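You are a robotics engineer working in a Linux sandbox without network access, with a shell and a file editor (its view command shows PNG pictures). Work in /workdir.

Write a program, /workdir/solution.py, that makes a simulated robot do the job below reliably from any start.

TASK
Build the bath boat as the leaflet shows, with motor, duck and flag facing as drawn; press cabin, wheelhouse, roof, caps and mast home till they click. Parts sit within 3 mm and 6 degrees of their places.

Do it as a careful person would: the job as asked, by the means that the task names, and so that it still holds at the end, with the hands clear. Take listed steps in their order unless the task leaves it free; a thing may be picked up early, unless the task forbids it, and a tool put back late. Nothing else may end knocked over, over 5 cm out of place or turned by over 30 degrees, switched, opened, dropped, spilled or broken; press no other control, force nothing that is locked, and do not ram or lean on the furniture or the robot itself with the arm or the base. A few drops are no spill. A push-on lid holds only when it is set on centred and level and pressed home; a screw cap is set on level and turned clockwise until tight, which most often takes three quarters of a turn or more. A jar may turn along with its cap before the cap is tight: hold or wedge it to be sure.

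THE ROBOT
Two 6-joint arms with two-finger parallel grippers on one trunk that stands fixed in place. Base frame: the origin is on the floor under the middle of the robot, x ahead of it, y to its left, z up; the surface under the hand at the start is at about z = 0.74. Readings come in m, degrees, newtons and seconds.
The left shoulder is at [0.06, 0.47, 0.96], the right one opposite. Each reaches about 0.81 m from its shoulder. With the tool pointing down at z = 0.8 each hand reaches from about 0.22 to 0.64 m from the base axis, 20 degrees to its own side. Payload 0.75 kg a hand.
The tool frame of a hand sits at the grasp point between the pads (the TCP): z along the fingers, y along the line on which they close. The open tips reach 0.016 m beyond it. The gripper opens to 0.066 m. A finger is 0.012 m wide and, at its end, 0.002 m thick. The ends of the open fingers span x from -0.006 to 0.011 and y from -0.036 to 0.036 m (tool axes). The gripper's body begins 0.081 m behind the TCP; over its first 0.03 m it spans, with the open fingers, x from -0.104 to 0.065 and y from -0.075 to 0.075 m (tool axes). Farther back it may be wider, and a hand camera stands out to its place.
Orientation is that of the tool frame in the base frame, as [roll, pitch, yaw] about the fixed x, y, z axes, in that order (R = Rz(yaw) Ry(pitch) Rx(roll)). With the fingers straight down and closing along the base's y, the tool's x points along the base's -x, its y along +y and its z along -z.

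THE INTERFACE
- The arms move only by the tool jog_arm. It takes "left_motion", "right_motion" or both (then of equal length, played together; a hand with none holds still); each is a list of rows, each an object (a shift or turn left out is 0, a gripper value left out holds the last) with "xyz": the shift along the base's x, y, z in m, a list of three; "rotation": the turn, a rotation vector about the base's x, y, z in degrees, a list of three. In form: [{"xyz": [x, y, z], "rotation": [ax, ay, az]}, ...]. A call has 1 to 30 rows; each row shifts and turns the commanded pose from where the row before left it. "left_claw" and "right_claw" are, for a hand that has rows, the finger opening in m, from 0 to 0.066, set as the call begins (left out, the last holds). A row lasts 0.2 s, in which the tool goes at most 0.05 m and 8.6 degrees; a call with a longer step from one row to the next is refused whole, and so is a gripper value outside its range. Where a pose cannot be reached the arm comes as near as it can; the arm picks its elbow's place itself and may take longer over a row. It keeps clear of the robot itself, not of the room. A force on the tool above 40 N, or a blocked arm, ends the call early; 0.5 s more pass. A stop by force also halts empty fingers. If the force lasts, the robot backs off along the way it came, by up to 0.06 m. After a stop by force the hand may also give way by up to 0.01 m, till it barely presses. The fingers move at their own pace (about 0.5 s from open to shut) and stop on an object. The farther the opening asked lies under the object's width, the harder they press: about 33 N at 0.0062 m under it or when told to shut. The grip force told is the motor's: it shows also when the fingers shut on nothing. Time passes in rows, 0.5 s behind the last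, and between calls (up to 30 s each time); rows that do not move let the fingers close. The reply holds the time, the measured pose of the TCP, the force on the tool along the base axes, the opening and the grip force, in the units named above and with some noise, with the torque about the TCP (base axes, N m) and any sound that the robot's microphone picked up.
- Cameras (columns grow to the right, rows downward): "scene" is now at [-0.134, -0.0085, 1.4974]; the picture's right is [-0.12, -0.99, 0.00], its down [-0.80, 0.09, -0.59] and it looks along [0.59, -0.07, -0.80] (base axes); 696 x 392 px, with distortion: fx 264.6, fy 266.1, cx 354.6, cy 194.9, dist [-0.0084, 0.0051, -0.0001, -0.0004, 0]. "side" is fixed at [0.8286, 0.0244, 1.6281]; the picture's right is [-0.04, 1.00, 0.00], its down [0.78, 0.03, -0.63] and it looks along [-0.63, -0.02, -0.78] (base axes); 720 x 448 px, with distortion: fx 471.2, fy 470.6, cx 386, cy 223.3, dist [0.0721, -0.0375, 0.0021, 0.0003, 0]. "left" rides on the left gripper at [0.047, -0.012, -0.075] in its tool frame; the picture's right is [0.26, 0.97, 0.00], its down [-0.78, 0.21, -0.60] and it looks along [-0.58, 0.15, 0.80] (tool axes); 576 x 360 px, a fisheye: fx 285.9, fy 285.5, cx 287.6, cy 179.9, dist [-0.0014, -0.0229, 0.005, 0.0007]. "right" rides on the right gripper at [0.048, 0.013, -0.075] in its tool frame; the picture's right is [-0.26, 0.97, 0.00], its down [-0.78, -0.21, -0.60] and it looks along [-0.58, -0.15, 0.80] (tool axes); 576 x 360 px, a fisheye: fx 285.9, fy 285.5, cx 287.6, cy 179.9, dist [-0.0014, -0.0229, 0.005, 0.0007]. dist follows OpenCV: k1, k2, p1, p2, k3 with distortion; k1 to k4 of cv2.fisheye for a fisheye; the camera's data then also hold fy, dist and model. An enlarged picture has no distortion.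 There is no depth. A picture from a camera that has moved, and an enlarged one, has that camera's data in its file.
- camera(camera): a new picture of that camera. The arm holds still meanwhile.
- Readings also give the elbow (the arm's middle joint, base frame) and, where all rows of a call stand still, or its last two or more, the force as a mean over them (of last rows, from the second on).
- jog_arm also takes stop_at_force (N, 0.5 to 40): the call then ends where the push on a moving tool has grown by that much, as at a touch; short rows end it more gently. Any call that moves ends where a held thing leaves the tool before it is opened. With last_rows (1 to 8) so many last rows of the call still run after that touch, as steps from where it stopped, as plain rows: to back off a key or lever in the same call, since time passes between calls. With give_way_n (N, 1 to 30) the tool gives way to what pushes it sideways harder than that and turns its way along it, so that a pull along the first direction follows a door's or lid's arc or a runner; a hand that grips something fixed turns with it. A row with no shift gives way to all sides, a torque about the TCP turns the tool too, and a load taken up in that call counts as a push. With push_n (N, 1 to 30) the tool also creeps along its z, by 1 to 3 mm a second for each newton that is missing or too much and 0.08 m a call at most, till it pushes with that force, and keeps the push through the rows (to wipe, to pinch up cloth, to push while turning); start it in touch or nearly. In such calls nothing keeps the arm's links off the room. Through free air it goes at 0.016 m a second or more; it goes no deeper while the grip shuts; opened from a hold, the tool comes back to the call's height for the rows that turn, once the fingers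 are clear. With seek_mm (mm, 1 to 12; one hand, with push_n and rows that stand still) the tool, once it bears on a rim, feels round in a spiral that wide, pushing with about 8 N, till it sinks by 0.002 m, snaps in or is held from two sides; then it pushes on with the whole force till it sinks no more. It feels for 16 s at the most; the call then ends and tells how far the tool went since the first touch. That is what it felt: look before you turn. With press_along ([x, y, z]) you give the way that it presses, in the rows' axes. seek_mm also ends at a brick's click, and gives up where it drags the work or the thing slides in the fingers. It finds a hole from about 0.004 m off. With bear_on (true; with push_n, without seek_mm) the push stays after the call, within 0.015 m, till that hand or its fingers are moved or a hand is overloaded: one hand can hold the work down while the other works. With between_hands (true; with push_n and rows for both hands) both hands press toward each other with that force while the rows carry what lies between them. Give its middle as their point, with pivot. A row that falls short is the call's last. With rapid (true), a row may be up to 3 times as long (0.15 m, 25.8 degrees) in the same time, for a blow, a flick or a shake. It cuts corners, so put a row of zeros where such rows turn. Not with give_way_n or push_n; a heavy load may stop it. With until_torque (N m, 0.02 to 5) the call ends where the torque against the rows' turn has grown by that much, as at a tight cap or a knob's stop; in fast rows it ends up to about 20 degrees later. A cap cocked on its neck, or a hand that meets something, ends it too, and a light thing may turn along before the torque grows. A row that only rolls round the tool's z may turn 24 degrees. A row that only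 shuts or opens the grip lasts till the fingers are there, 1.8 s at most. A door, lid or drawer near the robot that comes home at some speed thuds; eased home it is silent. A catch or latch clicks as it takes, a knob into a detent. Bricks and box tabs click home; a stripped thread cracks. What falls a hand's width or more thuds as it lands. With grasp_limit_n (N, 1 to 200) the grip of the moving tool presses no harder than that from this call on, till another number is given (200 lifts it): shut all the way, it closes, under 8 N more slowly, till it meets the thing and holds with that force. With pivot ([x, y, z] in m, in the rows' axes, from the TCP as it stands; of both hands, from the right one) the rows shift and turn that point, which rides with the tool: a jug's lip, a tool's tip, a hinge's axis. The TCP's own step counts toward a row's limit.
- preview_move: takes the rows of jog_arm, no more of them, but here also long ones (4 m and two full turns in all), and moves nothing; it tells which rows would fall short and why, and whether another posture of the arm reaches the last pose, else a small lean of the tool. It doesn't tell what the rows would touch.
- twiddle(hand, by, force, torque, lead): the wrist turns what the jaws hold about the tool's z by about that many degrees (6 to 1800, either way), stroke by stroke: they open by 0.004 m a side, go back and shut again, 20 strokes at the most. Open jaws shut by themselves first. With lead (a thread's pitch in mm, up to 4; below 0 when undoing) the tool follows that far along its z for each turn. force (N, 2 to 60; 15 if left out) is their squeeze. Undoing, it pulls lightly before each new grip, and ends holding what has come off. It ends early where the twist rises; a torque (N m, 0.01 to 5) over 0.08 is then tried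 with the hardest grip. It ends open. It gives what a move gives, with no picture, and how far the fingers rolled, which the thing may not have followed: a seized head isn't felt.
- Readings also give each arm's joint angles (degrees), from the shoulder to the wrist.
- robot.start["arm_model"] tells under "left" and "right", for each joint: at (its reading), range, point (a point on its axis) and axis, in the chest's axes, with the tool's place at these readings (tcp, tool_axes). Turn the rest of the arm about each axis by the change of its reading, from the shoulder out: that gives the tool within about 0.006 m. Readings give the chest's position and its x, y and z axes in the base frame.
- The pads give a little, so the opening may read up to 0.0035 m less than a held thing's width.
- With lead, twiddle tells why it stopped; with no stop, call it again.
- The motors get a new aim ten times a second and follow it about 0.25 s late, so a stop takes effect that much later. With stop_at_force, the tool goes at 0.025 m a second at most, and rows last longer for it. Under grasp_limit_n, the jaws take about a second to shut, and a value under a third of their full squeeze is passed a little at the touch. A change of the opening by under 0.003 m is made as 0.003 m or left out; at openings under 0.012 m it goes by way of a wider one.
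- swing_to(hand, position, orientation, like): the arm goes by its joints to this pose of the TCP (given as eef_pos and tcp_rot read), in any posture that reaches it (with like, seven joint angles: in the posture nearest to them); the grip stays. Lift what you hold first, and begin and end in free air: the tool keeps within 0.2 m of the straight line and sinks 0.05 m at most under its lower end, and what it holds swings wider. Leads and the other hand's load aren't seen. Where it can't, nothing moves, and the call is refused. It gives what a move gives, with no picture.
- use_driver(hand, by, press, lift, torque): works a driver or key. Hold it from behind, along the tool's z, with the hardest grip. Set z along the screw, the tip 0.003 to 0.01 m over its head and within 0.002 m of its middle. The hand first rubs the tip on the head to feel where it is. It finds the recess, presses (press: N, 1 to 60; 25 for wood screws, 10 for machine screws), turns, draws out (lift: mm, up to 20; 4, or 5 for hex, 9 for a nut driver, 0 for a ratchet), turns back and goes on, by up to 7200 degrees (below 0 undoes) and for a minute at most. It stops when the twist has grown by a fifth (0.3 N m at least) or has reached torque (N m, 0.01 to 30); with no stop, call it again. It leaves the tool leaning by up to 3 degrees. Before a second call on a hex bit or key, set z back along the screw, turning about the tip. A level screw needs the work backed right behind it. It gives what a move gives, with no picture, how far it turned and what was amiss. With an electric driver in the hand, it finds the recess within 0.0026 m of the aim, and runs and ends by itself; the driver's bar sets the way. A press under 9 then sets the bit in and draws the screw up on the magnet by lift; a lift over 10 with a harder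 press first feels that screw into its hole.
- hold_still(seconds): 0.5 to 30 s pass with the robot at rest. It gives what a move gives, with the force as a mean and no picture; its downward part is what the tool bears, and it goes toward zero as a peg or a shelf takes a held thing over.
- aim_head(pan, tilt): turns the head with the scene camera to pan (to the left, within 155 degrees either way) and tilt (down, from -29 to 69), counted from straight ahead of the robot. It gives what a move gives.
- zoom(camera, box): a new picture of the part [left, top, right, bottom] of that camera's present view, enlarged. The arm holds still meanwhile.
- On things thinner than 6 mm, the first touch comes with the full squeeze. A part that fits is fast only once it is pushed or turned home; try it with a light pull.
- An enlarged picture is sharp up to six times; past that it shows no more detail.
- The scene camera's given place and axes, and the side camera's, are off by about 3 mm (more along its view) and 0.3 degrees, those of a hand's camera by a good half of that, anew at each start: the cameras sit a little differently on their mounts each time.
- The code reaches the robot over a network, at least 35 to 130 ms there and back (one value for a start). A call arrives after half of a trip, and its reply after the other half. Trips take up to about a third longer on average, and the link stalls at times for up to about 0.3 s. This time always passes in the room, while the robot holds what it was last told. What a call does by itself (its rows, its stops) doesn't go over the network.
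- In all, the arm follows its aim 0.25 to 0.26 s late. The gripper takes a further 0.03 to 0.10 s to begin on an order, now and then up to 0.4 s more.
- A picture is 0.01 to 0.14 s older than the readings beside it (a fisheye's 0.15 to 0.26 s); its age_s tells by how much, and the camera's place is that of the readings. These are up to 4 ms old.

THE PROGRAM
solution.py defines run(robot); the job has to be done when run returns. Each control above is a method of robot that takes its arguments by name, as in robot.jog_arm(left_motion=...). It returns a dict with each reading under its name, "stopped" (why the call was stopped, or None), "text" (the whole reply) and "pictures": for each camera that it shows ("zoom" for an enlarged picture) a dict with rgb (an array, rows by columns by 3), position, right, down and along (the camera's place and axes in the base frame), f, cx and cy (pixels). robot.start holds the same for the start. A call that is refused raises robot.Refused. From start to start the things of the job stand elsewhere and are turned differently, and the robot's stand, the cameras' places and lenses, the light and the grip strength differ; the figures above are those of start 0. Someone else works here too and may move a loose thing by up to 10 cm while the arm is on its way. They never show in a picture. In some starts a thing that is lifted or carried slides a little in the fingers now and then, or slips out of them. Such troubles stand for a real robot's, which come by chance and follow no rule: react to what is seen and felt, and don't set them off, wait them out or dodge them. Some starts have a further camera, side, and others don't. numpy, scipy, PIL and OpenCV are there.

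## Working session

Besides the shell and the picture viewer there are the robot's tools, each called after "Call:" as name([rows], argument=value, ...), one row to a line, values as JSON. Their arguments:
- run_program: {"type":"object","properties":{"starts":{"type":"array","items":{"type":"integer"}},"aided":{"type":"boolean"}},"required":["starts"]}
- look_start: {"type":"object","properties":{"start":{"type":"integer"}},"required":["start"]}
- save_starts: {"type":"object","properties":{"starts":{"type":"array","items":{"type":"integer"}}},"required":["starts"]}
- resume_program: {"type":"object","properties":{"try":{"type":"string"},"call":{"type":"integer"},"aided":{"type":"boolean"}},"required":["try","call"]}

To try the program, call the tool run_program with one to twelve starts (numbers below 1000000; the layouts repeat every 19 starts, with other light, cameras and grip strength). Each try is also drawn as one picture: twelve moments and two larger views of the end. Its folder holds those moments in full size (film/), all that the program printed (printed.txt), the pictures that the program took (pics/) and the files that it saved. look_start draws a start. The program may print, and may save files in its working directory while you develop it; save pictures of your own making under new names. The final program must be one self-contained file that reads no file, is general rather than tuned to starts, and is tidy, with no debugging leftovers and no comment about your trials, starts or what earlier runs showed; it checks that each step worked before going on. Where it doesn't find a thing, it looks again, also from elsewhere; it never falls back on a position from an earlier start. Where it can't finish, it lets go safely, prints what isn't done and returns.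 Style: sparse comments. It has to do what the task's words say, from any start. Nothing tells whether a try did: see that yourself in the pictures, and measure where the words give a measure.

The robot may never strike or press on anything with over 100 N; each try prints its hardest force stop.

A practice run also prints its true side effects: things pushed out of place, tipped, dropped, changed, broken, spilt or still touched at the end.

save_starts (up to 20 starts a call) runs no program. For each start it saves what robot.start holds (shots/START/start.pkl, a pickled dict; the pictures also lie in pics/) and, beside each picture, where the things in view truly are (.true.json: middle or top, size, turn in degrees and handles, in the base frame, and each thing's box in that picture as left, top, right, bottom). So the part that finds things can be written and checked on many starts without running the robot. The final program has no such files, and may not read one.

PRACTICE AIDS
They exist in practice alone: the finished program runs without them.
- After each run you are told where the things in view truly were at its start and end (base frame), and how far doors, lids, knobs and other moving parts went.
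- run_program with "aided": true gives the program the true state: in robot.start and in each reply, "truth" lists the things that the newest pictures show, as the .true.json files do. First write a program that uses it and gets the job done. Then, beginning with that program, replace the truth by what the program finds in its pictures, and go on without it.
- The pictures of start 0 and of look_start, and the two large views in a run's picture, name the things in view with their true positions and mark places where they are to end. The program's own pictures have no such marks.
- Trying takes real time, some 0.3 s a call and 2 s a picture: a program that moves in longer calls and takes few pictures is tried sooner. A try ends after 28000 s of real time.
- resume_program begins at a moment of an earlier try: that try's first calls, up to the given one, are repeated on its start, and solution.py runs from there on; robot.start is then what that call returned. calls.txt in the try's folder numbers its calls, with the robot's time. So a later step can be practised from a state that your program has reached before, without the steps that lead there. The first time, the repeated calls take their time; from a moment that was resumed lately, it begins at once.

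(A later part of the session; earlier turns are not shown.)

Call:
run_program(starts=[43,44,45,46,47,48,49,50,51,52,53,54], aided=true)

```text
start 43: the program ran to its end; ended at 1525 s after 894 calls; force stops 0; side effects: none; picture: runs/029_start43/film.png
truly, at the start (base frame, m): toy boat hull middle [0.452, 0.014, 0.763], turned -126.0 degrees; ballast weight middle [0.55, 0.243, 0.763], turned 125.0 degrees; clockwork motor middle [0.515, 0.162, 0.752], turned 169.0 degrees; paddle wheel middle [0.498, 0.391, 0.775], turned -87.0 degrees; upper deck middle [0.329, 0.358, 0.759], turned -87.0 degrees; duck captain middle [0.607, 0.184, 0.749], turned -69.0 degrees; boat funnel middle [0.407, -0.23, 0.766], turned -81.0 degrees; boat funnel middle [0.339, -0.392, 0.766], turned 166.0 degrees; toy life ring middle [0.405, -0.397, 0.753], turned -124.0 degrees; boat cabin middle [0.419, 0.362, 0.787], turned -87.0 degrees; wheelhouse middle [0.352, 0.259, 0.765], turned -21.0 degrees; wheelhouse roof middle [0.347, -0.332, 0.755], turned 116.0 degrees; funnel cap middle [0.524, -0.303, 0.754], turned -164.0 degrees; funnel cap middle [0.466, -0.397, 0.754], turned 42.0 degrees; flag mast middle [0.556, -0.426, 0.748], turned -67.0 degrees; boat trim board middle [0.422, -0.284, 0.752], turned -86.0 degrees
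truly, at the end (base frame, m): toy boat hull middle [0.325, -0.005, 0.763], turned -90.0 degrees; ballast weight middle [0.325, -0.023, 0.769], turned 135.0 degrees; clockwork motor middle [0.325, 0.024, 0.77], turned -90.0 degrees; paddle wheel middle [0.324, 0.107, 0.774], turned -90.0 degrees; upper deck middle [0.324, 0.002, 0.807], turned -90.0 degrees; duck captain middle [0.325, -0.033, 0.824], turned -87.0 degrees; boat funnel middle [0.325, 0.042, 0.822], turned -77.0 degrees; boat funnel middle [0.325, 0.012, 0.822], turned -119.0 degrees; toy life ring middle [0.326, -0.096, 0.775], turned -29.0 degrees; boat cabin middle [0.325, 0.002, 0.81], turned -90.0 degrees; wheelhouse middle [0.324, -0.032, 0.825], turned -180.0 degrees; wheelhouse roof middle [0.324, -0.032, 0.848], turned -91.0 degrees; funnel cap middle [0.325, 0.042, 0.847], turned 91.0 degrees; funnel cap middle [0.325, 0.012, 0.847], turned -165.0 degrees; flag mast middle [0.325, -0.086, 0.816], turned -90.0 degrees; boat parts board middle [0.426, 0.317, 0.747], turned -87.0 degrees
done 14 calls 894 looks 144 real 1740s cpu 86s

start 44: the program ran to its end; ended at 1468 s after 881 calls; force stops 0; side effects: none; picture: runs/029_start44/film.png
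truly, at the start (base frame, m): toy boat hull middle [0.406, 0.029, 0.763], turned 105.0 degrees; ballast weight middle [0.462, 0.299, 0.763], turned -173.0 degrees; clockwork motor middle [0.525, 0.245, 0.756], turned 2.0 degrees; paddle wheel middle [0.452, 0.406, 0.775], turned -97.0 degrees; upper deck middle [0.281, 0.4, 0.759], turned -97.0 degrees; duck captain middle [0.354, 0.299, 0.761], turned -156.0 degrees; boat funnel middle [0.377, -0.35, 0.766], turned 126.0 degrees; boat funnel middle [0.296, -0.181, 0.766], turned -175.0 degrees; toy life ring middle [0.432, -0.355, 0.753], turned 101.0 degrees; boat cabin middle [0.37, 0.389, 0.787], turned -97.0 degrees; wheelhouse middle [0.296, 0.277, 0.765], turned -138.0 degrees; wheelhouse roof middle [0.388, -0.179, 0.755], turned 154.0 degrees; funnel cap middle [0.362, -0.408, 0.754], turned -63.0 degrees; funnel cap middle [0.292, -0.374, 0.754], turned -90.0 degrees; flag mast middle [0.49, -0.399, 0.754], turned -100.0 degrees; boat trim board middle [0.38, -0.285, 0.752], turned -90.0 degrees
truly, at the end (base frame, m): toy boat hull middle [0.282, -0.001, 0.763], turned -88.0 degrees; ballast weight middle [0.283, -0.02, 0.769], turned 23.0 degrees; clockwork motor middle [0.281, 0.028, 0.77], turned -89.0 degrees; paddle wheel middle [0.281, 0.111, 0.774], turned 91.0 degrees; upper deck middle [0.282, 0.006, 0.807], turned -87.0 degrees; duck captain middle [0.284, -0.028, 0.824], turned -86.0 degrees; boat funnel middle [0.282, 0.016, 0.822], turned -89.0 degrees; boat funnel middle [0.281, 0.047, 0.822], turned 110.0 degrees; toy life ring middle [0.285, -0.092, 0.775], turned 152.0 degrees; boat cabin middle [0.282, 0.006, 0.81], turned -88.0 degrees; wheelhouse middle [0.284, -0.028, 0.825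], turned -178.0 degrees; wheelhouse roof middle [0.284, -0.028, 0.848], turned -178.0 degrees; funnel cap middle [0.282, 0.016, 0.847], turned 22.0 degrees; funnel cap middle [0.281, 0.046, 0.847], turned -165.0 degrees; flag mast middle [0.284, -0.082, 0.816], turned -88.0 degrees; boat parts board middle [0.37, 0.344, 0.747], turned -97.0 degrees
done 14 calls 881 looks 135 real 1730s cpu 72s

start 45: the program ran to its end; ended at 1374 s after 824 calls; force stops 0; side effects: none; picture: runs/029_start45/film.png
truly, at the start (base frame, m): toy boat hull middle [0.373, 0.024, 0.763], turned -85.0 degrees; ballast weight middle [0.413, 0.235, 0.763], turned 163.0 degrees; clockwork motor middle [0.259, 0.169, 0.752], turned 165.0 degrees; paddle wheel middle [0.417, 0.379, 0.775], turned 19.0 degrees; upper deck middle [0.217, 0.372, 0.759], turned -94.0 degrees; duck captain middle [0.27, 0.243, 0.761], turned -67.0 degrees; boat funnel middle [0.366, -0.202, 0.766], turned 39.0 degrees; boat funnel middle [0.432, -0.233, 0.766], turned -59.0 degrees; toy life ring middle [0.271, -0.18, 0.753], turned 178.0 degrees; boat cabin middle [0.307, 0.366, 0.787], turned -94.0 degrees; wheelhouse middle [0.321, 0.221, 0.765], turned -106.0 degrees; wheelhouse roof middle [0.335, -0.331, 0.755], turned -122.0 degrees; funnel cap middle [0.423, -0.358, 0.754], turned 18.0 degrees; funnel cap middle [0.411, -0.304, 0.754], turned 172.0 degrees; flag mast middle [0.29, -0.401, 0.746], turned -80.0 degrees; boat trim board middle [0.31, -0.253, 0.752], turned -92.0 degrees
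truly, at the end (base frame, m): toy boat hull middle [0.315, -0.011, 0.763], turned -46.0 degrees; ballast weight middle [0.328, -0.025, 0.769], turned -70.0 degrees; clockwork motor middle [0.294, 0.011, 0.77], turned -46.0 degrees; paddle wheel middle [0.239, 0.071, 0.774], turned -46.0 degrees; upper deck middle [0.31, -0.006, 0.807], turned -47.0 degrees; duck captain middle [0.334, -0.031, 0.824], turned -46.0 degrees; boat funnel middle [0.282, 0.024, 0.822], turned 137.0 degrees; boat funnel middle [0.303, 0.002, 0.822], turned -43.0 degrees; toy life ring middle [0.378, -0.075, 0.775], turned -166.0 degrees; boat cabin middle [0.31, -0.006, 0.81], turned -46.0 degrees; wheelhouse middle [0.333, -0.031, 0.825], turned 133.0 degrees; wheelhouse roof middle [0.333, -0.031, 0.848], turned -137.0 degrees; funnel cap middle [0.303, 0.002, 0.847], turned -174.0 degrees; funnel cap middle [0.282, 0.023, 0.847], turned 65.0 degrees; flag mast middle [0.371, -0.069, 0.816], turned -47.0 degrees; boat parts board middle [0.309, 0.322, 0.747], turned -93.0 degrees
done 14 calls 824 looks 132 real 1566s cpu 71s

start 46: the program ran to its end; ended at 1417 s after 837 calls; force stops 0; side effects: none; picture: runs/029_start46/film.png
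truly, at the start (base frame, m): toy boat hull middle [0.415, 0.067, 0.763], turned 110.0 degrees; ballast weight middle [0.408, 0.255, 0.763], turned 33.0 degrees; clockwork motor middle [0.36, 0.215, 0.752], turned 0.0 degrees; paddle wheel middle [0.441, 0.503, 0.771], turned 0.0 degrees; upper deck middle [0.277, 0.415, 0.759], turned -91.0 degrees; duck captain middle [0.495, 0.357, 0.761], turned -56.0 degrees; boat funnel middle [0.397, -0.138, 0.766], turned 114.0 degrees; boat funnel middle [0.443, -0.168, 0.766], turned 158.0 degrees; toy life ring middle [0.51, -0.297, 0.753], turned 71.0 degrees; boat cabin middle [0.408, 0.363, 0.776], turned 104.0 degrees; wheelhouse middle [0.316, 0.311, 0.765], turned -120.0 degrees; wheelhouse roof middle [0.336, -0.104, 0.752], turned -97.0 degrees; funnel cap middle [0.399, -0.369, 0.753], turned 141.0 degrees; funnel cap middle [0.297, -0.305, 0.754], turned -179.0 degrees; flag mast middle [0.322, -0.171, 0.754], turned -80.0 degrees; boat parts board middle [0.371, 0.369, 0.747], turned -91.0 degrees
truly, at the end (base frame, m): toy boat hull middle [0.327, -0.005, 0.763], turned -135.0 degrees; ballast weight middle [0.314, -0.019, 0.769], turned -1.0 degrees; clockwork motor middle [0.348, 0.016, 0.77], turned -135.0 degrees; paddle wheel middle [0.405, 0.074, 0.774], turned -135.0 degrees; upper deck middle [0.333, 0.0, 0.807], turned -135.0 degrees; duck captain middle [0.308, -0.025, 0.823], turned -134.0 degrees; boat funnel middle [0.361, 0.029, 0.822], turned 156.0 degrees; boat funnel middle [0.34, 0.008, 0.822], turned 111.0 degrees; toy life ring middle [0.263, -0.069, 0.775], turned 167.0 degrees; boat cabin middle [0.332, 0.0, 0.809], turned -135.0 degrees; wheelhouse middle [0.309, -0.024, 0.825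], turned 46.0 degrees; wheelhouse roof middle [0.309, -0.024, 0.848], turned -44.0 degrees; funnel cap middle [0.339, 0.007, 0.847], turned -80.0 degrees; funnel cap middle [0.361, 0.028, 0.847], turned -46.0 degrees; flag mast middle [0.269, -0.062, 0.816], turned -135.0 degrees; boat parts board middle [0.371, 0.369, 0.747], turned -91.0 degrees
done 14 calls 837 looks 132 real 1685s cpu 83s

start 47: the program ran to its end; ended at 1436 s after 862 calls; force stops 0; side effects: none; picture: runs/029_start47/film.png
truly, at the start (base frame, m): toy boat hull middle [0.415, -0.034, 0.763], turned -9.0 degrees; ballast weight middle [0.37, 0.127, 0.763], turned 122.0 degrees; clockwork motor middle [0.524, 0.216, 0.752], turned 81.0 degrees; paddle wheel middle [0.465, 0.289, 0.775], turned -98.0 degrees; upper deck middle [0.266, 0.256, 0.759], turned -86.0 degrees; duck captain middle [0.255, 0.363, 0.749], turned 155.0 degrees; boat funnel middle [0.345, -0.166, 0.758], turned -5.0 degrees; boat funnel middle [0.457, -0.536, 0.751], turned 1.0 degrees; toy life ring middle [0.416, -0.306, 0.753], turned -171.0 degrees; boat cabin middle [0.356, 0.262, 0.787], turned -86.0 degrees; wheelhouse middle [0.319, 0.098, 0.765], turned -149.0 degrees; wheelhouse roof middle [0.386, -0.473, 0.755], turned -52.0 degrees; funnel cap middle [0.47, -0.262, 0.754], turned -40.0 degrees; funnel cap middle [0.334, -0.383, 0.754], turned -7.0 degrees; flag mast middle [0.462, -0.439, 0.754], turned 92.0 degrees; boat parts board middle [0.364, 0.217, 0.747], turned -86.0 degrees
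truly, at the end (base frame, m): toy boat hull middle [0.326, -0.028, 0.763], turned -134.0 degrees; ballast weight middle [0.314, -0.041, 0.769], turned -25.0 degrees; clockwork motor middle [0.347, -0.007, 0.77], turned -134.0 degrees; paddle wheel middle [0.403, 0.053, 0.774], turned -135.0 degrees; upper deck middle [0.332, -0.023, 0.807], turned -134.0 degrees; duck captain middle [0.307, -0.048, 0.824], turned -135.0 degrees; boat funnel middle [0.359, 0.006, 0.822], turned -34.0 degrees; boat funnel middle [0.338, -0.016, 0.822], turned 31.0 degrees; toy life ring middle [0.263, -0.092, 0.775], turned -118.0 degrees; boat cabin middle [0.331, -0.022, 0.81], turned -134.0 degrees; wheelhouse middle [0.308, -0.047, 0.825], turned 45.0 degrees; wheelhouse roof middle [0.308, -0.047, 0.848], turned 46.0 degrees; funnel cap middle [0.359, 0.006, 0.847], turned 43.0 degrees; funnel cap middle [0.338, -0.015, 0.847], turned 3.0 degrees; flag mast middle [0.269, -0.085, 0.816], turned -133.0 degrees; boat trim board middle [0.38, -0.385, 0.752], turned -90.0 degrees
done 14 calls 862 looks 144 real 1646s cpu 96s

start 48: the program ran to its end; ended at 1097 s after 268 calls; force stops 0; side effects: none; picture: runs/029_start48/film.png
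truly, at the start (base frame, m): toy boat hull middle [0.464, 0.044, 0.763], turned 115.0 degrees; ballast weight middle [0.471, 0.479, 0.751], turned 4.0 degrees; clockwork motor middle [0.527, 0.336, 0.764], turned -66.0 degrees; paddle wheel middle [0.51, 0.248, 0.775], turned 101.0 degrees; upper deck middle [0.316, 0.364, 0.759], turned -88.0 degrees; duck captain middle [0.447, 0.237, 0.761], turned 141.0 degrees; boat funnel middle [0.347, -0.325, 0.766], turned -1.0 degrees; boat funnel middle [0.515, -0.432, 0.751], turned -179.0 degrees; toy life ring middle [0.443, -0.152, 0.751], turned -177.0 degrees; boat cabin middle [0.389, 0.442, 0.776], turned -105.0 degrees; wheelhouse middle [0.362, 0.239, 0.765], turned 93.0 degrees; wheelhouse roof middle [0.43, -0.408, 0.755], turned 43.0 degrees; funnel cap middle [0.384, -0.232, 0.754], turned 117.0 degrees; funnel cap middle [0.526, -0.279, 0.754], turned -128.0 degrees; flag mast middle [0.404, -0.335, 0.754], turned 17.0 degrees; boat parts board middle [0.412, 0.321, 0.747], turned -88.0 degrees
truly, at the end (base frame, m): toy boat hull middle [0.545, 0.019, 0.763], turned 115.0 degrees; ballast weight middle [0.471, 0.479, 0.751], turned 4.0 degrees; clockwork motor middle [0.527, 0.336, 0.764], turned -66.0 degrees; paddle wheel middle [0.51, 0.248, 0.775], turned 101.0 degrees; upper deck middle [0.316, 0.364, 0.759], turned -88.0 degrees; duck captain middle [0.447, 0.237, 0.761], turned 141.0 degrees; boat funnel middle [0.347, -0.325, 0.766], turned -1.0 degrees; boat funnel middle [0.515, -0.432, 0.751], turned -179.0 degrees; toy life ring middle [0.443, -0.152, 0.751], turned -177.0 degrees; boat cabin middle [0.549, 0.012, 0.81], turned 115.0 degrees; wheelhouse middle [0.362, 0.239, 0.765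], turned 93.0 degrees; wheelhouse roof middle [0.43, -0.408, 0.755], turned 43.0 degrees; funnel cap middle [0.384, -0.232, 0.754], turned 117.0 degrees; funnel cap middle [0.526, -0.279, 0.754], turned -128.0 degrees; flag mast middle [0.404, -0.335, 0.754], turned 17.0 degrees; boat parts board middle [0.412, 0.321, 0.747], turned -88.0 degrees
FAILED the motor is not in place (no way to take the motor to its place)
FAILED the ballast is not in place (no way to take the ballast to its place)
FAILED the paddle wheel is not in place (no way to take the paddle wheel to its place)
FAILED the deck is not in place (no way to take the deck to its place)
The boat is not finished: the deck is not in place (no way to take the deck to its place). Not fitted: deck, paddle wheel, roof, motor, cap, cap, life ring, duck, mast, wheelhouse, funnel, funnel, ballast.
done 1 calls 268 looks 63 real 1434s cpu 572s

start 49: the program ran to its end; ended at 1265 s after 769 calls; force stops 0; side effects: none; picture: runs/029_start49/film.png
truly, at the start (base frame, m): toy boat hull middle [0.409, -0.047, 0.763], turned 171.0 degrees; ballast weight middle [0.406, 0.185, 0.763], turned -13.0 degrees; clockwork motor middle [0.457, 0.12, 0.764], turned 43.0 degrees; paddle wheel middle [0.507, 0.4, 0.766], turned -145.0 degrees; upper deck middle [0.285, 0.27, 0.759], turned -90.0 degrees; duck captain middle [0.454, 0.21, 0.761], turned -93.0 degrees; boat funnel middle [0.522, -0.522, 0.755], turned -104.0 degrees; boat funnel middle [0.446, -0.442, 0.766], turned 17.0 degrees; toy life ring middle [0.327, -0.515, 0.752], turned -123.0 degrees; boat cabin middle [0.375, 0.27, 0.787], turned -90.0 degrees; wheelhouse middle [0.531, 0.197, 0.762], turned 1.0 degrees; wheelhouse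 roof middle [0.375, -0.289, 0.755], turned -60.0 degrees; funnel cap middle [0.332, -0.415, 0.754], turned 30.0 degrees; funnel cap middle [0.296, -0.362, 0.754], turned -49.0 degrees; flag mast middle [0.43, -0.315, 0.754], turned 148.0 degrees; boat parts board middle [0.38, 0.225, 0.747], turned -90.0 degrees
truly, at the end (base frame, m): toy boat hull middle [0.305, -0.042, 0.763], turned -126.0 degrees; ballast weight middle [0.294, -0.058, 0.769], turned -138.0 degrees; clockwork motor middle [0.323, -0.018, 0.77], turned -126.0 degrees; paddle wheel middle [0.372, 0.047, 0.774], turned 54.0 degrees; upper deck middle [0.309, -0.036, 0.807], turned -126.0 degrees; duck captain middle [0.289, -0.064, 0.824], turned -126.0 degrees; boat funnel middle [0.315, -0.029, 0.822], turned -166.0 degrees; boat funnel middle [0.332, -0.004, 0.822], turned -32.0 degrees; toy life ring middle [0.252, -0.115, 0.775], turned -107.0 degrees; boat cabin middle [0.309, -0.036, 0.81], turned -126.0 degrees; wheelhouse middle [0.289, -0.063, 0.825], turned 53.0 degrees; wheelhouse roof middle [0.289, -0.063, 0.848], turned -38.0 degrees; funnel cap middle [0.315, -0.028, 0.847], turned 101.0 degrees; funnel cap middle [0.332, -0.004, 0.847], turned -87.0 degrees; flag mast middle [0.257, -0.108, 0.816], turned -126.0 degrees; boat trim board middle [0.378, -0.391, 0.752], turned -96.0 degrees
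done 14 calls 769 looks 119 real 1483s cpu 72s

start 50: the program ran to its end; ended at 1270 s after 754 calls; force stops 0; side effects: none; picture: runs/029_start50/film.png
truly, at the start (base frame, m): toy boat hull middle [0.466, 0.024, 0.763], turned 101.0 degrees; ballast weight middle [0.321, 0.279, 0.763], turned -6.0 degrees; clockwork motor middle [0.462, 0.199, 0.76], turned 90.0 degrees; paddle wheel middle [0.443, 0.409, 0.775], turned -91.0 degrees; upper deck middle [0.272, 0.386, 0.759], turned -91.0 degrees; duck captain middle [0.282, 0.286, 0.761], turned -121.0 degrees; boat funnel middle [0.5, -0.295, 0.766], turned -31.0 degrees; boat funnel middle [0.413, -0.358, 0.766], turned -86.0 degrees; toy life ring middle [0.285, -0.301, 0.753], turned -92.0 degrees; boat cabin middle [0.362, 0.384, 0.787], turned -91.0 degrees; wheelhouse middle [0.305, 0.203, 0.762], turned -102.0 degrees; wheelhouse roof middle [0.362, -0.282, 0.755], turned -70.0 degrees; funnel cap middle [0.282, -0.217, 0.754], turned -72.0 degrees; funnel cap middle [0.346, -0.404, 0.754], turned 176.0 degrees; flag mast middle [0.471, -0.165, 0.751], turned -146.0 degrees; boat parts board middle [0.366, 0.339, 0.747], turned -91.0 degrees
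truly, at the end (base frame, m): toy boat hull middle [0.303, -0.008, 0.763], turned -77.0 degrees; ballast weight middle [0.307, -0.026, 0.769], turned -122.0 degrees; clockwork motor middle [0.297, 0.021, 0.77], turned -77.0 degrees; paddle wheel middle [0.279, 0.101, 0.774], turned -77.0 degrees; upper deck middle [0.301, -0.001, 0.807], turned -77.0 degrees; duck captain middle [0.309, -0.035, 0.824], turned -74.0 degrees; boat funnel middle [0.292, 0.038, 0.822], turned -66.0 degrees; boat funnel middle [0.299, 0.009, 0.822], turned 87.0 degrees; toy life ring middle [0.323, -0.096, 0.775], turned -16.0 degrees; boat cabin middle [0.301, -0.001, 0.81], turned -77.0 degrees; wheelhouse middle [0.309, -0.034, 0.825], turned -77.0 degrees; wheelhouse roof middle [0.309, -0.034, 0.848], turned 13.0 degrees; funnel cap middle [0.292, 0.038, 0.847], turned -136.0 degrees; funnel cap middle [0.299, 0.009, 0.847], turned -130.0 degrees; flag mast middle [0.321, -0.087, 0.816], turned -77.0 degrees; boat parts board middle [0.366, 0.339, 0.747], turned -91.0 degrees
done 14 calls 754 looks 120 real 1495s cpu 65s

start 51: the program ran to its end; ended at 1378 s after 836 calls; force stops 0; side effects: none; picture: runs/029_start51/film.png
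truly, at the start (base frame, m): toy boat hull middle [0.34, -0.08, 0.763], turned -104.0 degrees; ballast weight middle [0.347, 0.135, 0.763], turned 150.0 degrees; clockwork motor middle [0.428, 0.073, 0.752], turned -48.0 degrees; paddle wheel middle [0.394, 0.3, 0.775], turned -91.0 degrees; upper deck middle [0.224, 0.277, 0.759], turned -91.0 degrees; duck captain middle [0.435, 0.151, 0.761], turned -36.0 degrees; boat funnel middle [0.444, -0.391, 0.766], turned -75.0 degrees; boat funnel middle [0.231, -0.484, 0.766], turned 9.0 degrees; toy life ring middle [0.373, -0.413, 0.753], turned 36.0 degrees; boat cabin middle [0.314, 0.275, 0.787], turned -91.0 degrees; wheelhouse middle [0.411, 0.206, 0.765], turned 41.0 degrees; wheelhouse roof middle [0.329, -0.279, 0.755], turned 129.0 degrees; funnel cap middle [0.32, -0.346, 0.754], turned -96.0 degrees; funnel cap middle [0.32, -0.47, 0.754], turned 104.0 degrees; flag mast middle [0.43, -0.321, 0.752], turned 110.0 degrees; boat trim board middle [0.321, -0.388, 0.752], turned -93.0 degrees
truly, at the end (base frame, m): toy boat hull middle [0.286, -0.026, 0.763], turned -89.0 degrees; ballast weight middle [0.286, -0.045, 0.769], turned -46.0 degrees; clockwork motor middle [0.285, 0.003, 0.77], turned -89.0 degrees; paddle wheel middle [0.284, 0.085, 0.774], turned -89.0 degrees; upper deck middle [0.286, -0.019, 0.807], turned -88.0 degrees; duck captain middle [0.287, -0.054, 0.824], turned -88.0 degrees; boat funnel middle [0.285, 0.021, 0.822], turned -22.0 degrees; boat funnel middle [0.286, -0.009, 0.822], turned 119.0 degrees; toy life ring middle [0.287, -0.117, 0.775], turned 136.0 degrees; boat cabin middle [0.286, -0.019, 0.81], turned -89.0 degrees; wheelhouse middle [0.287, -0.053, 0.825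], turned 91.0 degrees; wheelhouse roof middle [0.287, -0.053, 0.848], turned -178.0 degrees; funnel cap middle [0.285, 0.021, 0.847], turned -64.0 degrees; funnel cap middle [0.285, -0.009, 0.847], turned 159.0 degrees; flag mast middle [0.287, -0.107, 0.816], turned -89.0 degrees; boat trim board middle [0.321, -0.388, 0.752], turned -93.0 degrees
done 14 calls 836 looks 129 real 1670s cpu 69s

start 52: the program ran to its end; ended at 1393 s after 819 calls; force stops 0; side effects: none; picture: runs/029_start52/film.png
truly, at the start (base frame, m): toy boat hull middle [0.407, -0.09, 0.763], turned 78.0 degrees; ballast weight middle [0.436, 0.375, 0.751], turned 2.0 degrees; clockwork motor middle [0.467, 0.266, 0.763], turned -89.0 degrees; paddle wheel middle [0.391, 0.115, 0.775], turned -2.0 degrees; upper deck middle [0.228, 0.257, 0.759], turned -89.0 degrees; duck captain middle [0.281, 0.157, 0.761], turned 89.0 degrees; boat funnel middle [0.352, -0.263, 0.766], turned 60.0 degrees; boat funnel middle [0.449, -0.497, 0.766], turned 45.0 degrees; toy life ring middle [0.328, -0.512, 0.752], turned 28.0 degrees; boat cabin middle [0.318, 0.259, 0.787], turned -89.0 degrees; wheelhouse middle [0.325, 0.093, 0.765], turned -57.0 degrees; wheelhouse roof middle [0.264, -0.322, 0.755], turned -67.0 degrees; funnel cap middle [0.377, -0.308, 0.754], turned -172.0 degrees; funnel cap middle [0.405, -0.261, 0.754], turned 6.0 degrees; flag mast middle [0.457, -0.354, 0.751], turned 164.0 degrees; boat parts board middle [0.324, 0.214, 0.747], turned -89.0 degrees
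truly, at the end (base frame, m): toy boat hull middle [0.338, -0.011, 0.763], turned -15.0 degrees; ballast weight middle [0.356, -0.015, 0.769], turned -84.0 degrees; clockwork motor middle [0.31, -0.003, 0.77], turned -15.0 degrees; paddle wheel middle [0.231, 0.017, 0.774], turned -14.0 degrees; upper deck middle [0.331, -0.009, 0.807], turned -14.0 degrees; duck captain middle [0.366, -0.017, 0.824], turned -17.0 degrees; boat funnel middle [0.293, 0.001, 0.822], turned 138.0 degrees; boat funnel middle [0.321, -0.006, 0.822], turned 136.0 degrees; toy life ring middle [0.426, -0.034, 0.775], turned -117.0 degrees; boat cabin middle [0.331, -0.009, 0.81], turned -15.0 degrees; wheelhouse middle [0.364, -0.017, 0.825], turned 165.0 degrees; wheelhouse roof middle [0.364, -0.017, 0.848], turned -14.0 degrees; funnel cap middle [0.321, -0.007, 0.847], turned -156.0 degrees; funnel cap middle [0.292, 0.001, 0.847], turned -23.0 degrees; flag mast middle [0.416, -0.032, 0.816], turned -15.0 degrees; boat trim board middle [0.33, -0.385, 0.752], turned -90.0 degrees
done 14 calls 819 looks 128 real 1690s cpu 89s

start 53: the program ran to its end; ended at 1770 s after 1052 calls; force stops 0; side effects: none; picture: runs/029_start53/film.png
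truly, at the start (base frame, m): toy boat hull middle [0.339, 0.02, 0.763], turned 159.0 degrees; ballast weight middle [0.377, 0.249, 0.763], turned -20.0 degrees; clockwork motor middle [0.482, 0.231, 0.752], turned -137.0 degrees; paddle wheel middle [0.402, 0.439, 0.775], turned -93.0 degrees; upper deck middle [0.231, 0.423, 0.759], turned -93.0 degrees; duck captain middle [0.477, 0.335, 0.749], turned -57.0 degrees; boat funnel middle [0.491, -0.22, 0.751], turned 105.0 degrees; boat funnel middle [0.353, -0.13, 0.766], turned 127.0 degrees; toy life ring middle [0.39, -0.204, 0.753], turned 127.0 degrees; boat cabin middle [0.321, 0.418, 0.787], turned -93.0 degrees; wheelhouse middle [0.269, 0.259, 0.765], turned -156.0 degrees; wheelhouse roof middle [0.265, -0.326, 0.755], turned 93.0 degrees; funnel cap middle [0.341, -0.359, 0.751], turned 66.0 degrees; funnel cap middle [0.308, -0.176, 0.754], turned -70.0 degrees; flag mast middle [0.237, -0.158, 0.754], turned -2.0 degrees; boat trim board middle [0.324, -0.227, 0.752], turned -82.0 degrees
truly, at the end (base frame, m): toy boat hull middle [0.324, 0.0, 0.763], turned -30.0 degrees; ballast weight middle [0.34, -0.01, 0.769], turned -21.0 degrees; clockwork motor middle [0.299, 0.014, 0.77], turned -29.0 degrees; paddle wheel middle [0.227, 0.055, 0.774], turned 150.0 degrees; upper deck middle [0.318, 0.003, 0.807], turned -31.0 degrees; duck captain middle [0.348, -0.015, 0.824], turned -29.0 degrees; boat funnel middle [0.309, 0.009, 0.822], turned -62.0 degrees; boat funnel middle [0.283, 0.023, 0.822], turned -113.0 degrees; toy life ring middle [0.403, -0.044, 0.775], turned 136.0 degrees; boat cabin middle [0.318, 0.003, 0.81], turned -30.0 degrees; wheelhouse middle [0.347, -0.014, 0.825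], turned -121.0 degrees; wheelhouse roof middle [0.347, -0.014, 0.848], turned 58.0 degrees; funnel cap middle [0.309, 0.008, 0.847], turned 120.0 degrees; funnel cap middle [0.283, 0.023, 0.847], turned 83.0 degrees; flag mast middle [0.394, -0.047, 0.816], turned 12.0 degrees; boat parts board middle [0.323, 0.373, 0.747], turned -93.0 degrees
done 14 calls 1052 looks 165 real 2023s cpu 112s

start 54: the program ran to its end; ended at 1598 s after 932 calls; force stops 0; side effects: none; picture: runs/029_start54/film.png
truly, at the start (base frame, m): toy boat hull middle [0.426, -0.117, 0.763], turned 74.0 degrees; ballast weight middle [0.385, 0.046, 0.763], turned 77.0 degrees; clockwork motor middle [0.283, 0.045, 0.764], turned -92.0 degrees; paddle wheel middle [0.417, 0.238, 0.775], turned 105.0 degrees; upper deck middle [0.296, 0.241, 0.759], turned 179.0 degrees; duck captain middle [0.296, 0.307, 0.753], turned -105.0 degrees; boat funnel middle [0.346, -0.486, 0.766], turned -122.0 degrees; boat funnel middle [0.228, -0.425, 0.766], turned -108.0 degrees; toy life ring middle [0.406, -0.46, 0.753], turned -42.0 degrees; boat cabin middle [0.31, 0.132, 0.776], turned -81.0 degrees; wheelhouse middle [0.414, 0.163, 0.765], turned 69.0 degrees; wheelhouse roof middle [0.283, -0.392, 0.755], turned -26.0 degrees; funnel cap middle [0.46, -0.513, 0.752], turned -81.0 degrees; funnel cap middle [0.316, -0.532, 0.754], turned 128.0 degrees; flag mast middle [0.392, -0.385, 0.754], turned -83.0 degrees; boat trim board middle [0.315, -0.446, 0.752], turned -86.0 degrees
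truly, at the end (base frame, m): toy boat hull middle [0.322, -0.039, 0.763], turned -1.0 degrees; ballast weight middle [0.341, -0.039, 0.769], turned 136.0 degrees; clockwork motor middle [0.293, -0.038, 0.77], turned -2.0 degrees; paddle wheel middle [0.211, -0.037, 0.774], turned 179.0 degrees; upper deck middle [0.315, -0.039, 0.807], turned -2.0 degrees; duck captain middle [0.351, -0.04, 0.824], turned -5.0 degrees; boat funnel middle [0.305, -0.038, 0.822], turned 48.0 degrees; boat funnel middle [0.275, -0.038, 0.822], turned -109.0 degrees; toy life ring middle [0.413, -0.041, 0.775], turned 120.0 degrees; boat cabin middle [0.315, -0.039, 0.81], turned -1.0 degrees; wheelhouse middle [0.349, -0.04, 0.825], turned 177.0 degrees; wheelhouse roof middle [0.349, -0.04, 0.848], turned -93.0 degrees; funnel cap middle [0.305, -0.039, 0.847], turned 66.0 degrees; funnel cap middle [0.275, -0.038, 0.847], turned -79.0 degrees; flag mast middle [0.403, -0.041, 0.816], turned -1.0 degrees; boat trim board middle [0.315, -0.446, 0.752], turned -86.0 degrees
done 14 calls 932 looks 137 real 1911s cpu 73s
```

```bash
cd /workdir; ls runs/029_start48 | grep -v look | head -30; grep -v " go \|fit \|offsets" runs/029_start48/log.txt | cut -c1-170 | sed -n 1,90p
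```

```text
calls.txt
ck00.pkl
ck01.pkl
ck02.pkl
ck03.pkl
ck04.pkl
film
film.png
log.txt
over0021.jpg
pics
printed.txt
sends.pkl
solution.py
[21]   search hull True [0.462, 0.046, 0.763] tilt 0
[21]   search deck True [0.31, 0.365, 0.758] tilt 0
[21]   search paddle wheel True [0.507, 0.25, 0.775] tilt 90
[21]   search cabin True [0.384, 0.445, 0.776] tilt 90
[21]   search roof True [0.423, -0.405, 0.755] tilt 0
[21]   search motor True [0.52, 0.337, 0.764] tilt 1
[21]   search cap True [0.521, -0.277, 0.754] tilt 0
[21]   search cap True [0.38, -0.231, 0.754] tilt 0
[21]   search life ring True [0.438, -0.151, 0.749] tilt 22
[21]   search duck True [0.44, 0.238, 0.762] tilt 0
[21]   search mast True [0.398, -0.332, 0.755] tilt 91
[21]   search wheelhouse True [0.355, 0.24, 0.765] tilt 90
[21]   search funnel True [0.342, -0.323, 0.766] tilt 0
[21]   search funnel True [0.509, -0.43, 0.751] tilt 91
[21]   search ballast False [0.0, 0.0, 0.015] tilt 0
[24]   l grip 66.0 -> 66.0 F [1, -2, 4] 0.1
[24]   LOOK 1 l []
[25]   search ballast False [0.0, 0.0, 0.015] tilt 0
[28]   l grip 66.0 -> 66.0 F [6, -2, 3] 0.0
[28]   LOOK 2 l []
[29]   search ballast False [0.0, 0.0, 0.015] tilt 0
[32]   l grip 66.0 -> 66.0 F [9, 0, -3] 0.0
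[32]   LOOK 3 l []
[33]   search ballast False [0.0, 0.0, 0.015] tilt 0
[36]   l grip 66.0 -> 66.0 F [-9, 3, -1] 0.1
[36]   LOOK 4 l []
[37]   search ballast True [0.467, 0.483, 0.75] tilt 91
[39]   l grip 66.0 -> 66.0 F [-6, 7, 0] 0.1
[39]   LOOK 5 l []
[45]   r grip 66.0 -> 66.0 F [0, 2, 4] 0.0
[45]   LOOK 6 r []
[49]   r grip 66.0 -> 66.0 F [-9, -4, 0] 0.0
[49]   LOOK 7 r []
[53]   r grip 66.0 -> 66.0 F [10, 1, -1] 0.1
[53]   LOOK 8 r []
[57]   r grip 66.0 -> 66.0 F [-5, -2, 0] 0.1
[57]   LOOK 9 r []
[60]   r grip 66.0 -> 66.0 F [-5, -7, 0] 0.0
[60]   LOOK 10 r []
[61] PICK hull
[65]   LOOK 11 l ['hull']
[66]     find_again hull True
[66]     = hull at [0.5399, 0.0254, 0.7631] yaw 115.4 tilt 0.1 sd [0.5, 0.4, 0.5] [0.2, 0.2, 0.2] true [0.544, 0.021, 0.763] 115.0 0
[66] STEP 0 motor call 66
[66] SITS motor False [321.6, -119.4, -6.3] [-0.3, -0.1, 178.5]
[66] NOPLAN motor
[68]   LOOK 12 l ['motor']
[69]     = motor at [0.5233, 0.3395, 0.7642] yaw -65.7 tilt 0.0 sd [0.5, 0.4, 0.5] [0.3, 0.3, 0.5] true [0.527, 0.336, 0.764] -66.0 0
[69] TROUBLE no way to take the motor to its place
[69] SITS motor False [321.2, -118.8, -6.1] [0.0, -0.2, 178.8]
[69] NOPLAN motor
[72]   LOOK 13 l ['motor']
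[73]     = motor at [0.5233, 0.3401, 0.7642] yaw -66.1 tilt 0.1 sd [0.3, 0.4, 0.6] [0.3, 0.3, 0.6] true [0.527, 0.336, 0.764] -66.0 0
[73] TROUBLE no way to take the motor to its place
[73] SITS motor False [321.9, -119.1, -6.1] [-0.1, -0.3, 178.5]
[73] NOPLAN motor
[74]   LOOK 14 l ['motor']
[75]     = motor at [0.5231, 0.3396, 0.7642] yaw -66.1 tilt 0.1 sd [0.3, 0.5, 0.6] [0.3, 0.3, 0.5] true [0.527, 0.336, 0.764] -66.0 0
[75] TROUBLE no way to take the motor to its place
[75] SITS motor False [321.6, -118.7, -6.1] [0.2, -0.3, 178.5]
[75] NOPLAN motor
[77]   LOOK 15 l ['motor']
[78]     = motor at [0.5238, 0.3399, 0.7642] yaw -66.4 tilt 0.0 sd [0.4, 0.4, 0.6] [0.3, 0.3, 0.6] true [0.527, 0.336, 0.764] -66.0 0
[78] TROUBLE no way to take the motor to its place
[78] SITS motor False [321.6, -119.3, -6.1] [0.0, -0.1, 178.1]
[78] NOPLAN motor
[79]   LOOK 16 l ['motor']
[80]     = motor at [0.5236, 0.3402, 0.7642] yaw -66.4 tilt 0.1 sd [0.5, 0.3, 0.6] [0.3, 0.3, 0.6] true [0.527, 0.336, 0.764] -66.0 0
[80] TROUBLE no way to take the motor to its place
[80] SITS motor False [321.9, -119.3, -6.1] [-0.1, -0.3, 178.2]
[80] NOPLAN motor
[82]   LOOK 17 l ['motor']
[83]     = motor at [0.5231, 0.3394, 0.7642] yaw -66.2 tilt 0.1 sd [0.4, 0.4, 0.5] [0.3, 0.3, 0.5] true [0.527, 0.336, 0.764] -66.0 0
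[83] TROUBLE no way to take the motor to its place
[83] SITS motor False [321.5, -118.5, -6.1] [0.1, -0.1, 178.4]
[83] NOPLAN motor
[85]   LOOK 18 l ['motor']
[86]     = motor at [0.5236, 0.3401, 0.7641] yaw -66.2 tilt 0.1 sd [0.3, 0.4, 0.5] [0.3, 0.3, 0.5] true [0.527, 0.336, 0.764] -66.0 0
[86] TROUBLE no way to take the motor to its place
[86] SITS motor False [321.9, -119.2, -6.2] [-0.1, 0.0, 178.4]
[86] NOPLAN motor
[87]   LOOK 19 l ['motor']
[88]     = motor at [0.523, 0.3399, 0.7642] yaw -66.1 tilt 0.1 sd [0.4, 0.4, 0.5] [0.3, 0.3, 0.6] true [0.527, 0.336, 0.764] -66.0 0
[88] TROUBLE no way to take the motor to its place
[88] SITS motor False [322.0, -118.6, -6.1] [0.0, -0.4, 178.4]
[88] NOPLAN motor
[89]   LOOK 20 l ['motor']
[90]     = motor at [0.5236, 0.3395, 0.7642] yaw -66.3 tilt 0.1 sd [0.4, 0.3, 0.5] [0.3, 0.3, 0.5] true [0.527, 0.336, 0.764] -66.0 0
[90] TROUBLE no way to take the motor to its place
[90] SITS motor False [321.4, -118.9, -6.1] [0.1, -0.2, 178.3]
```

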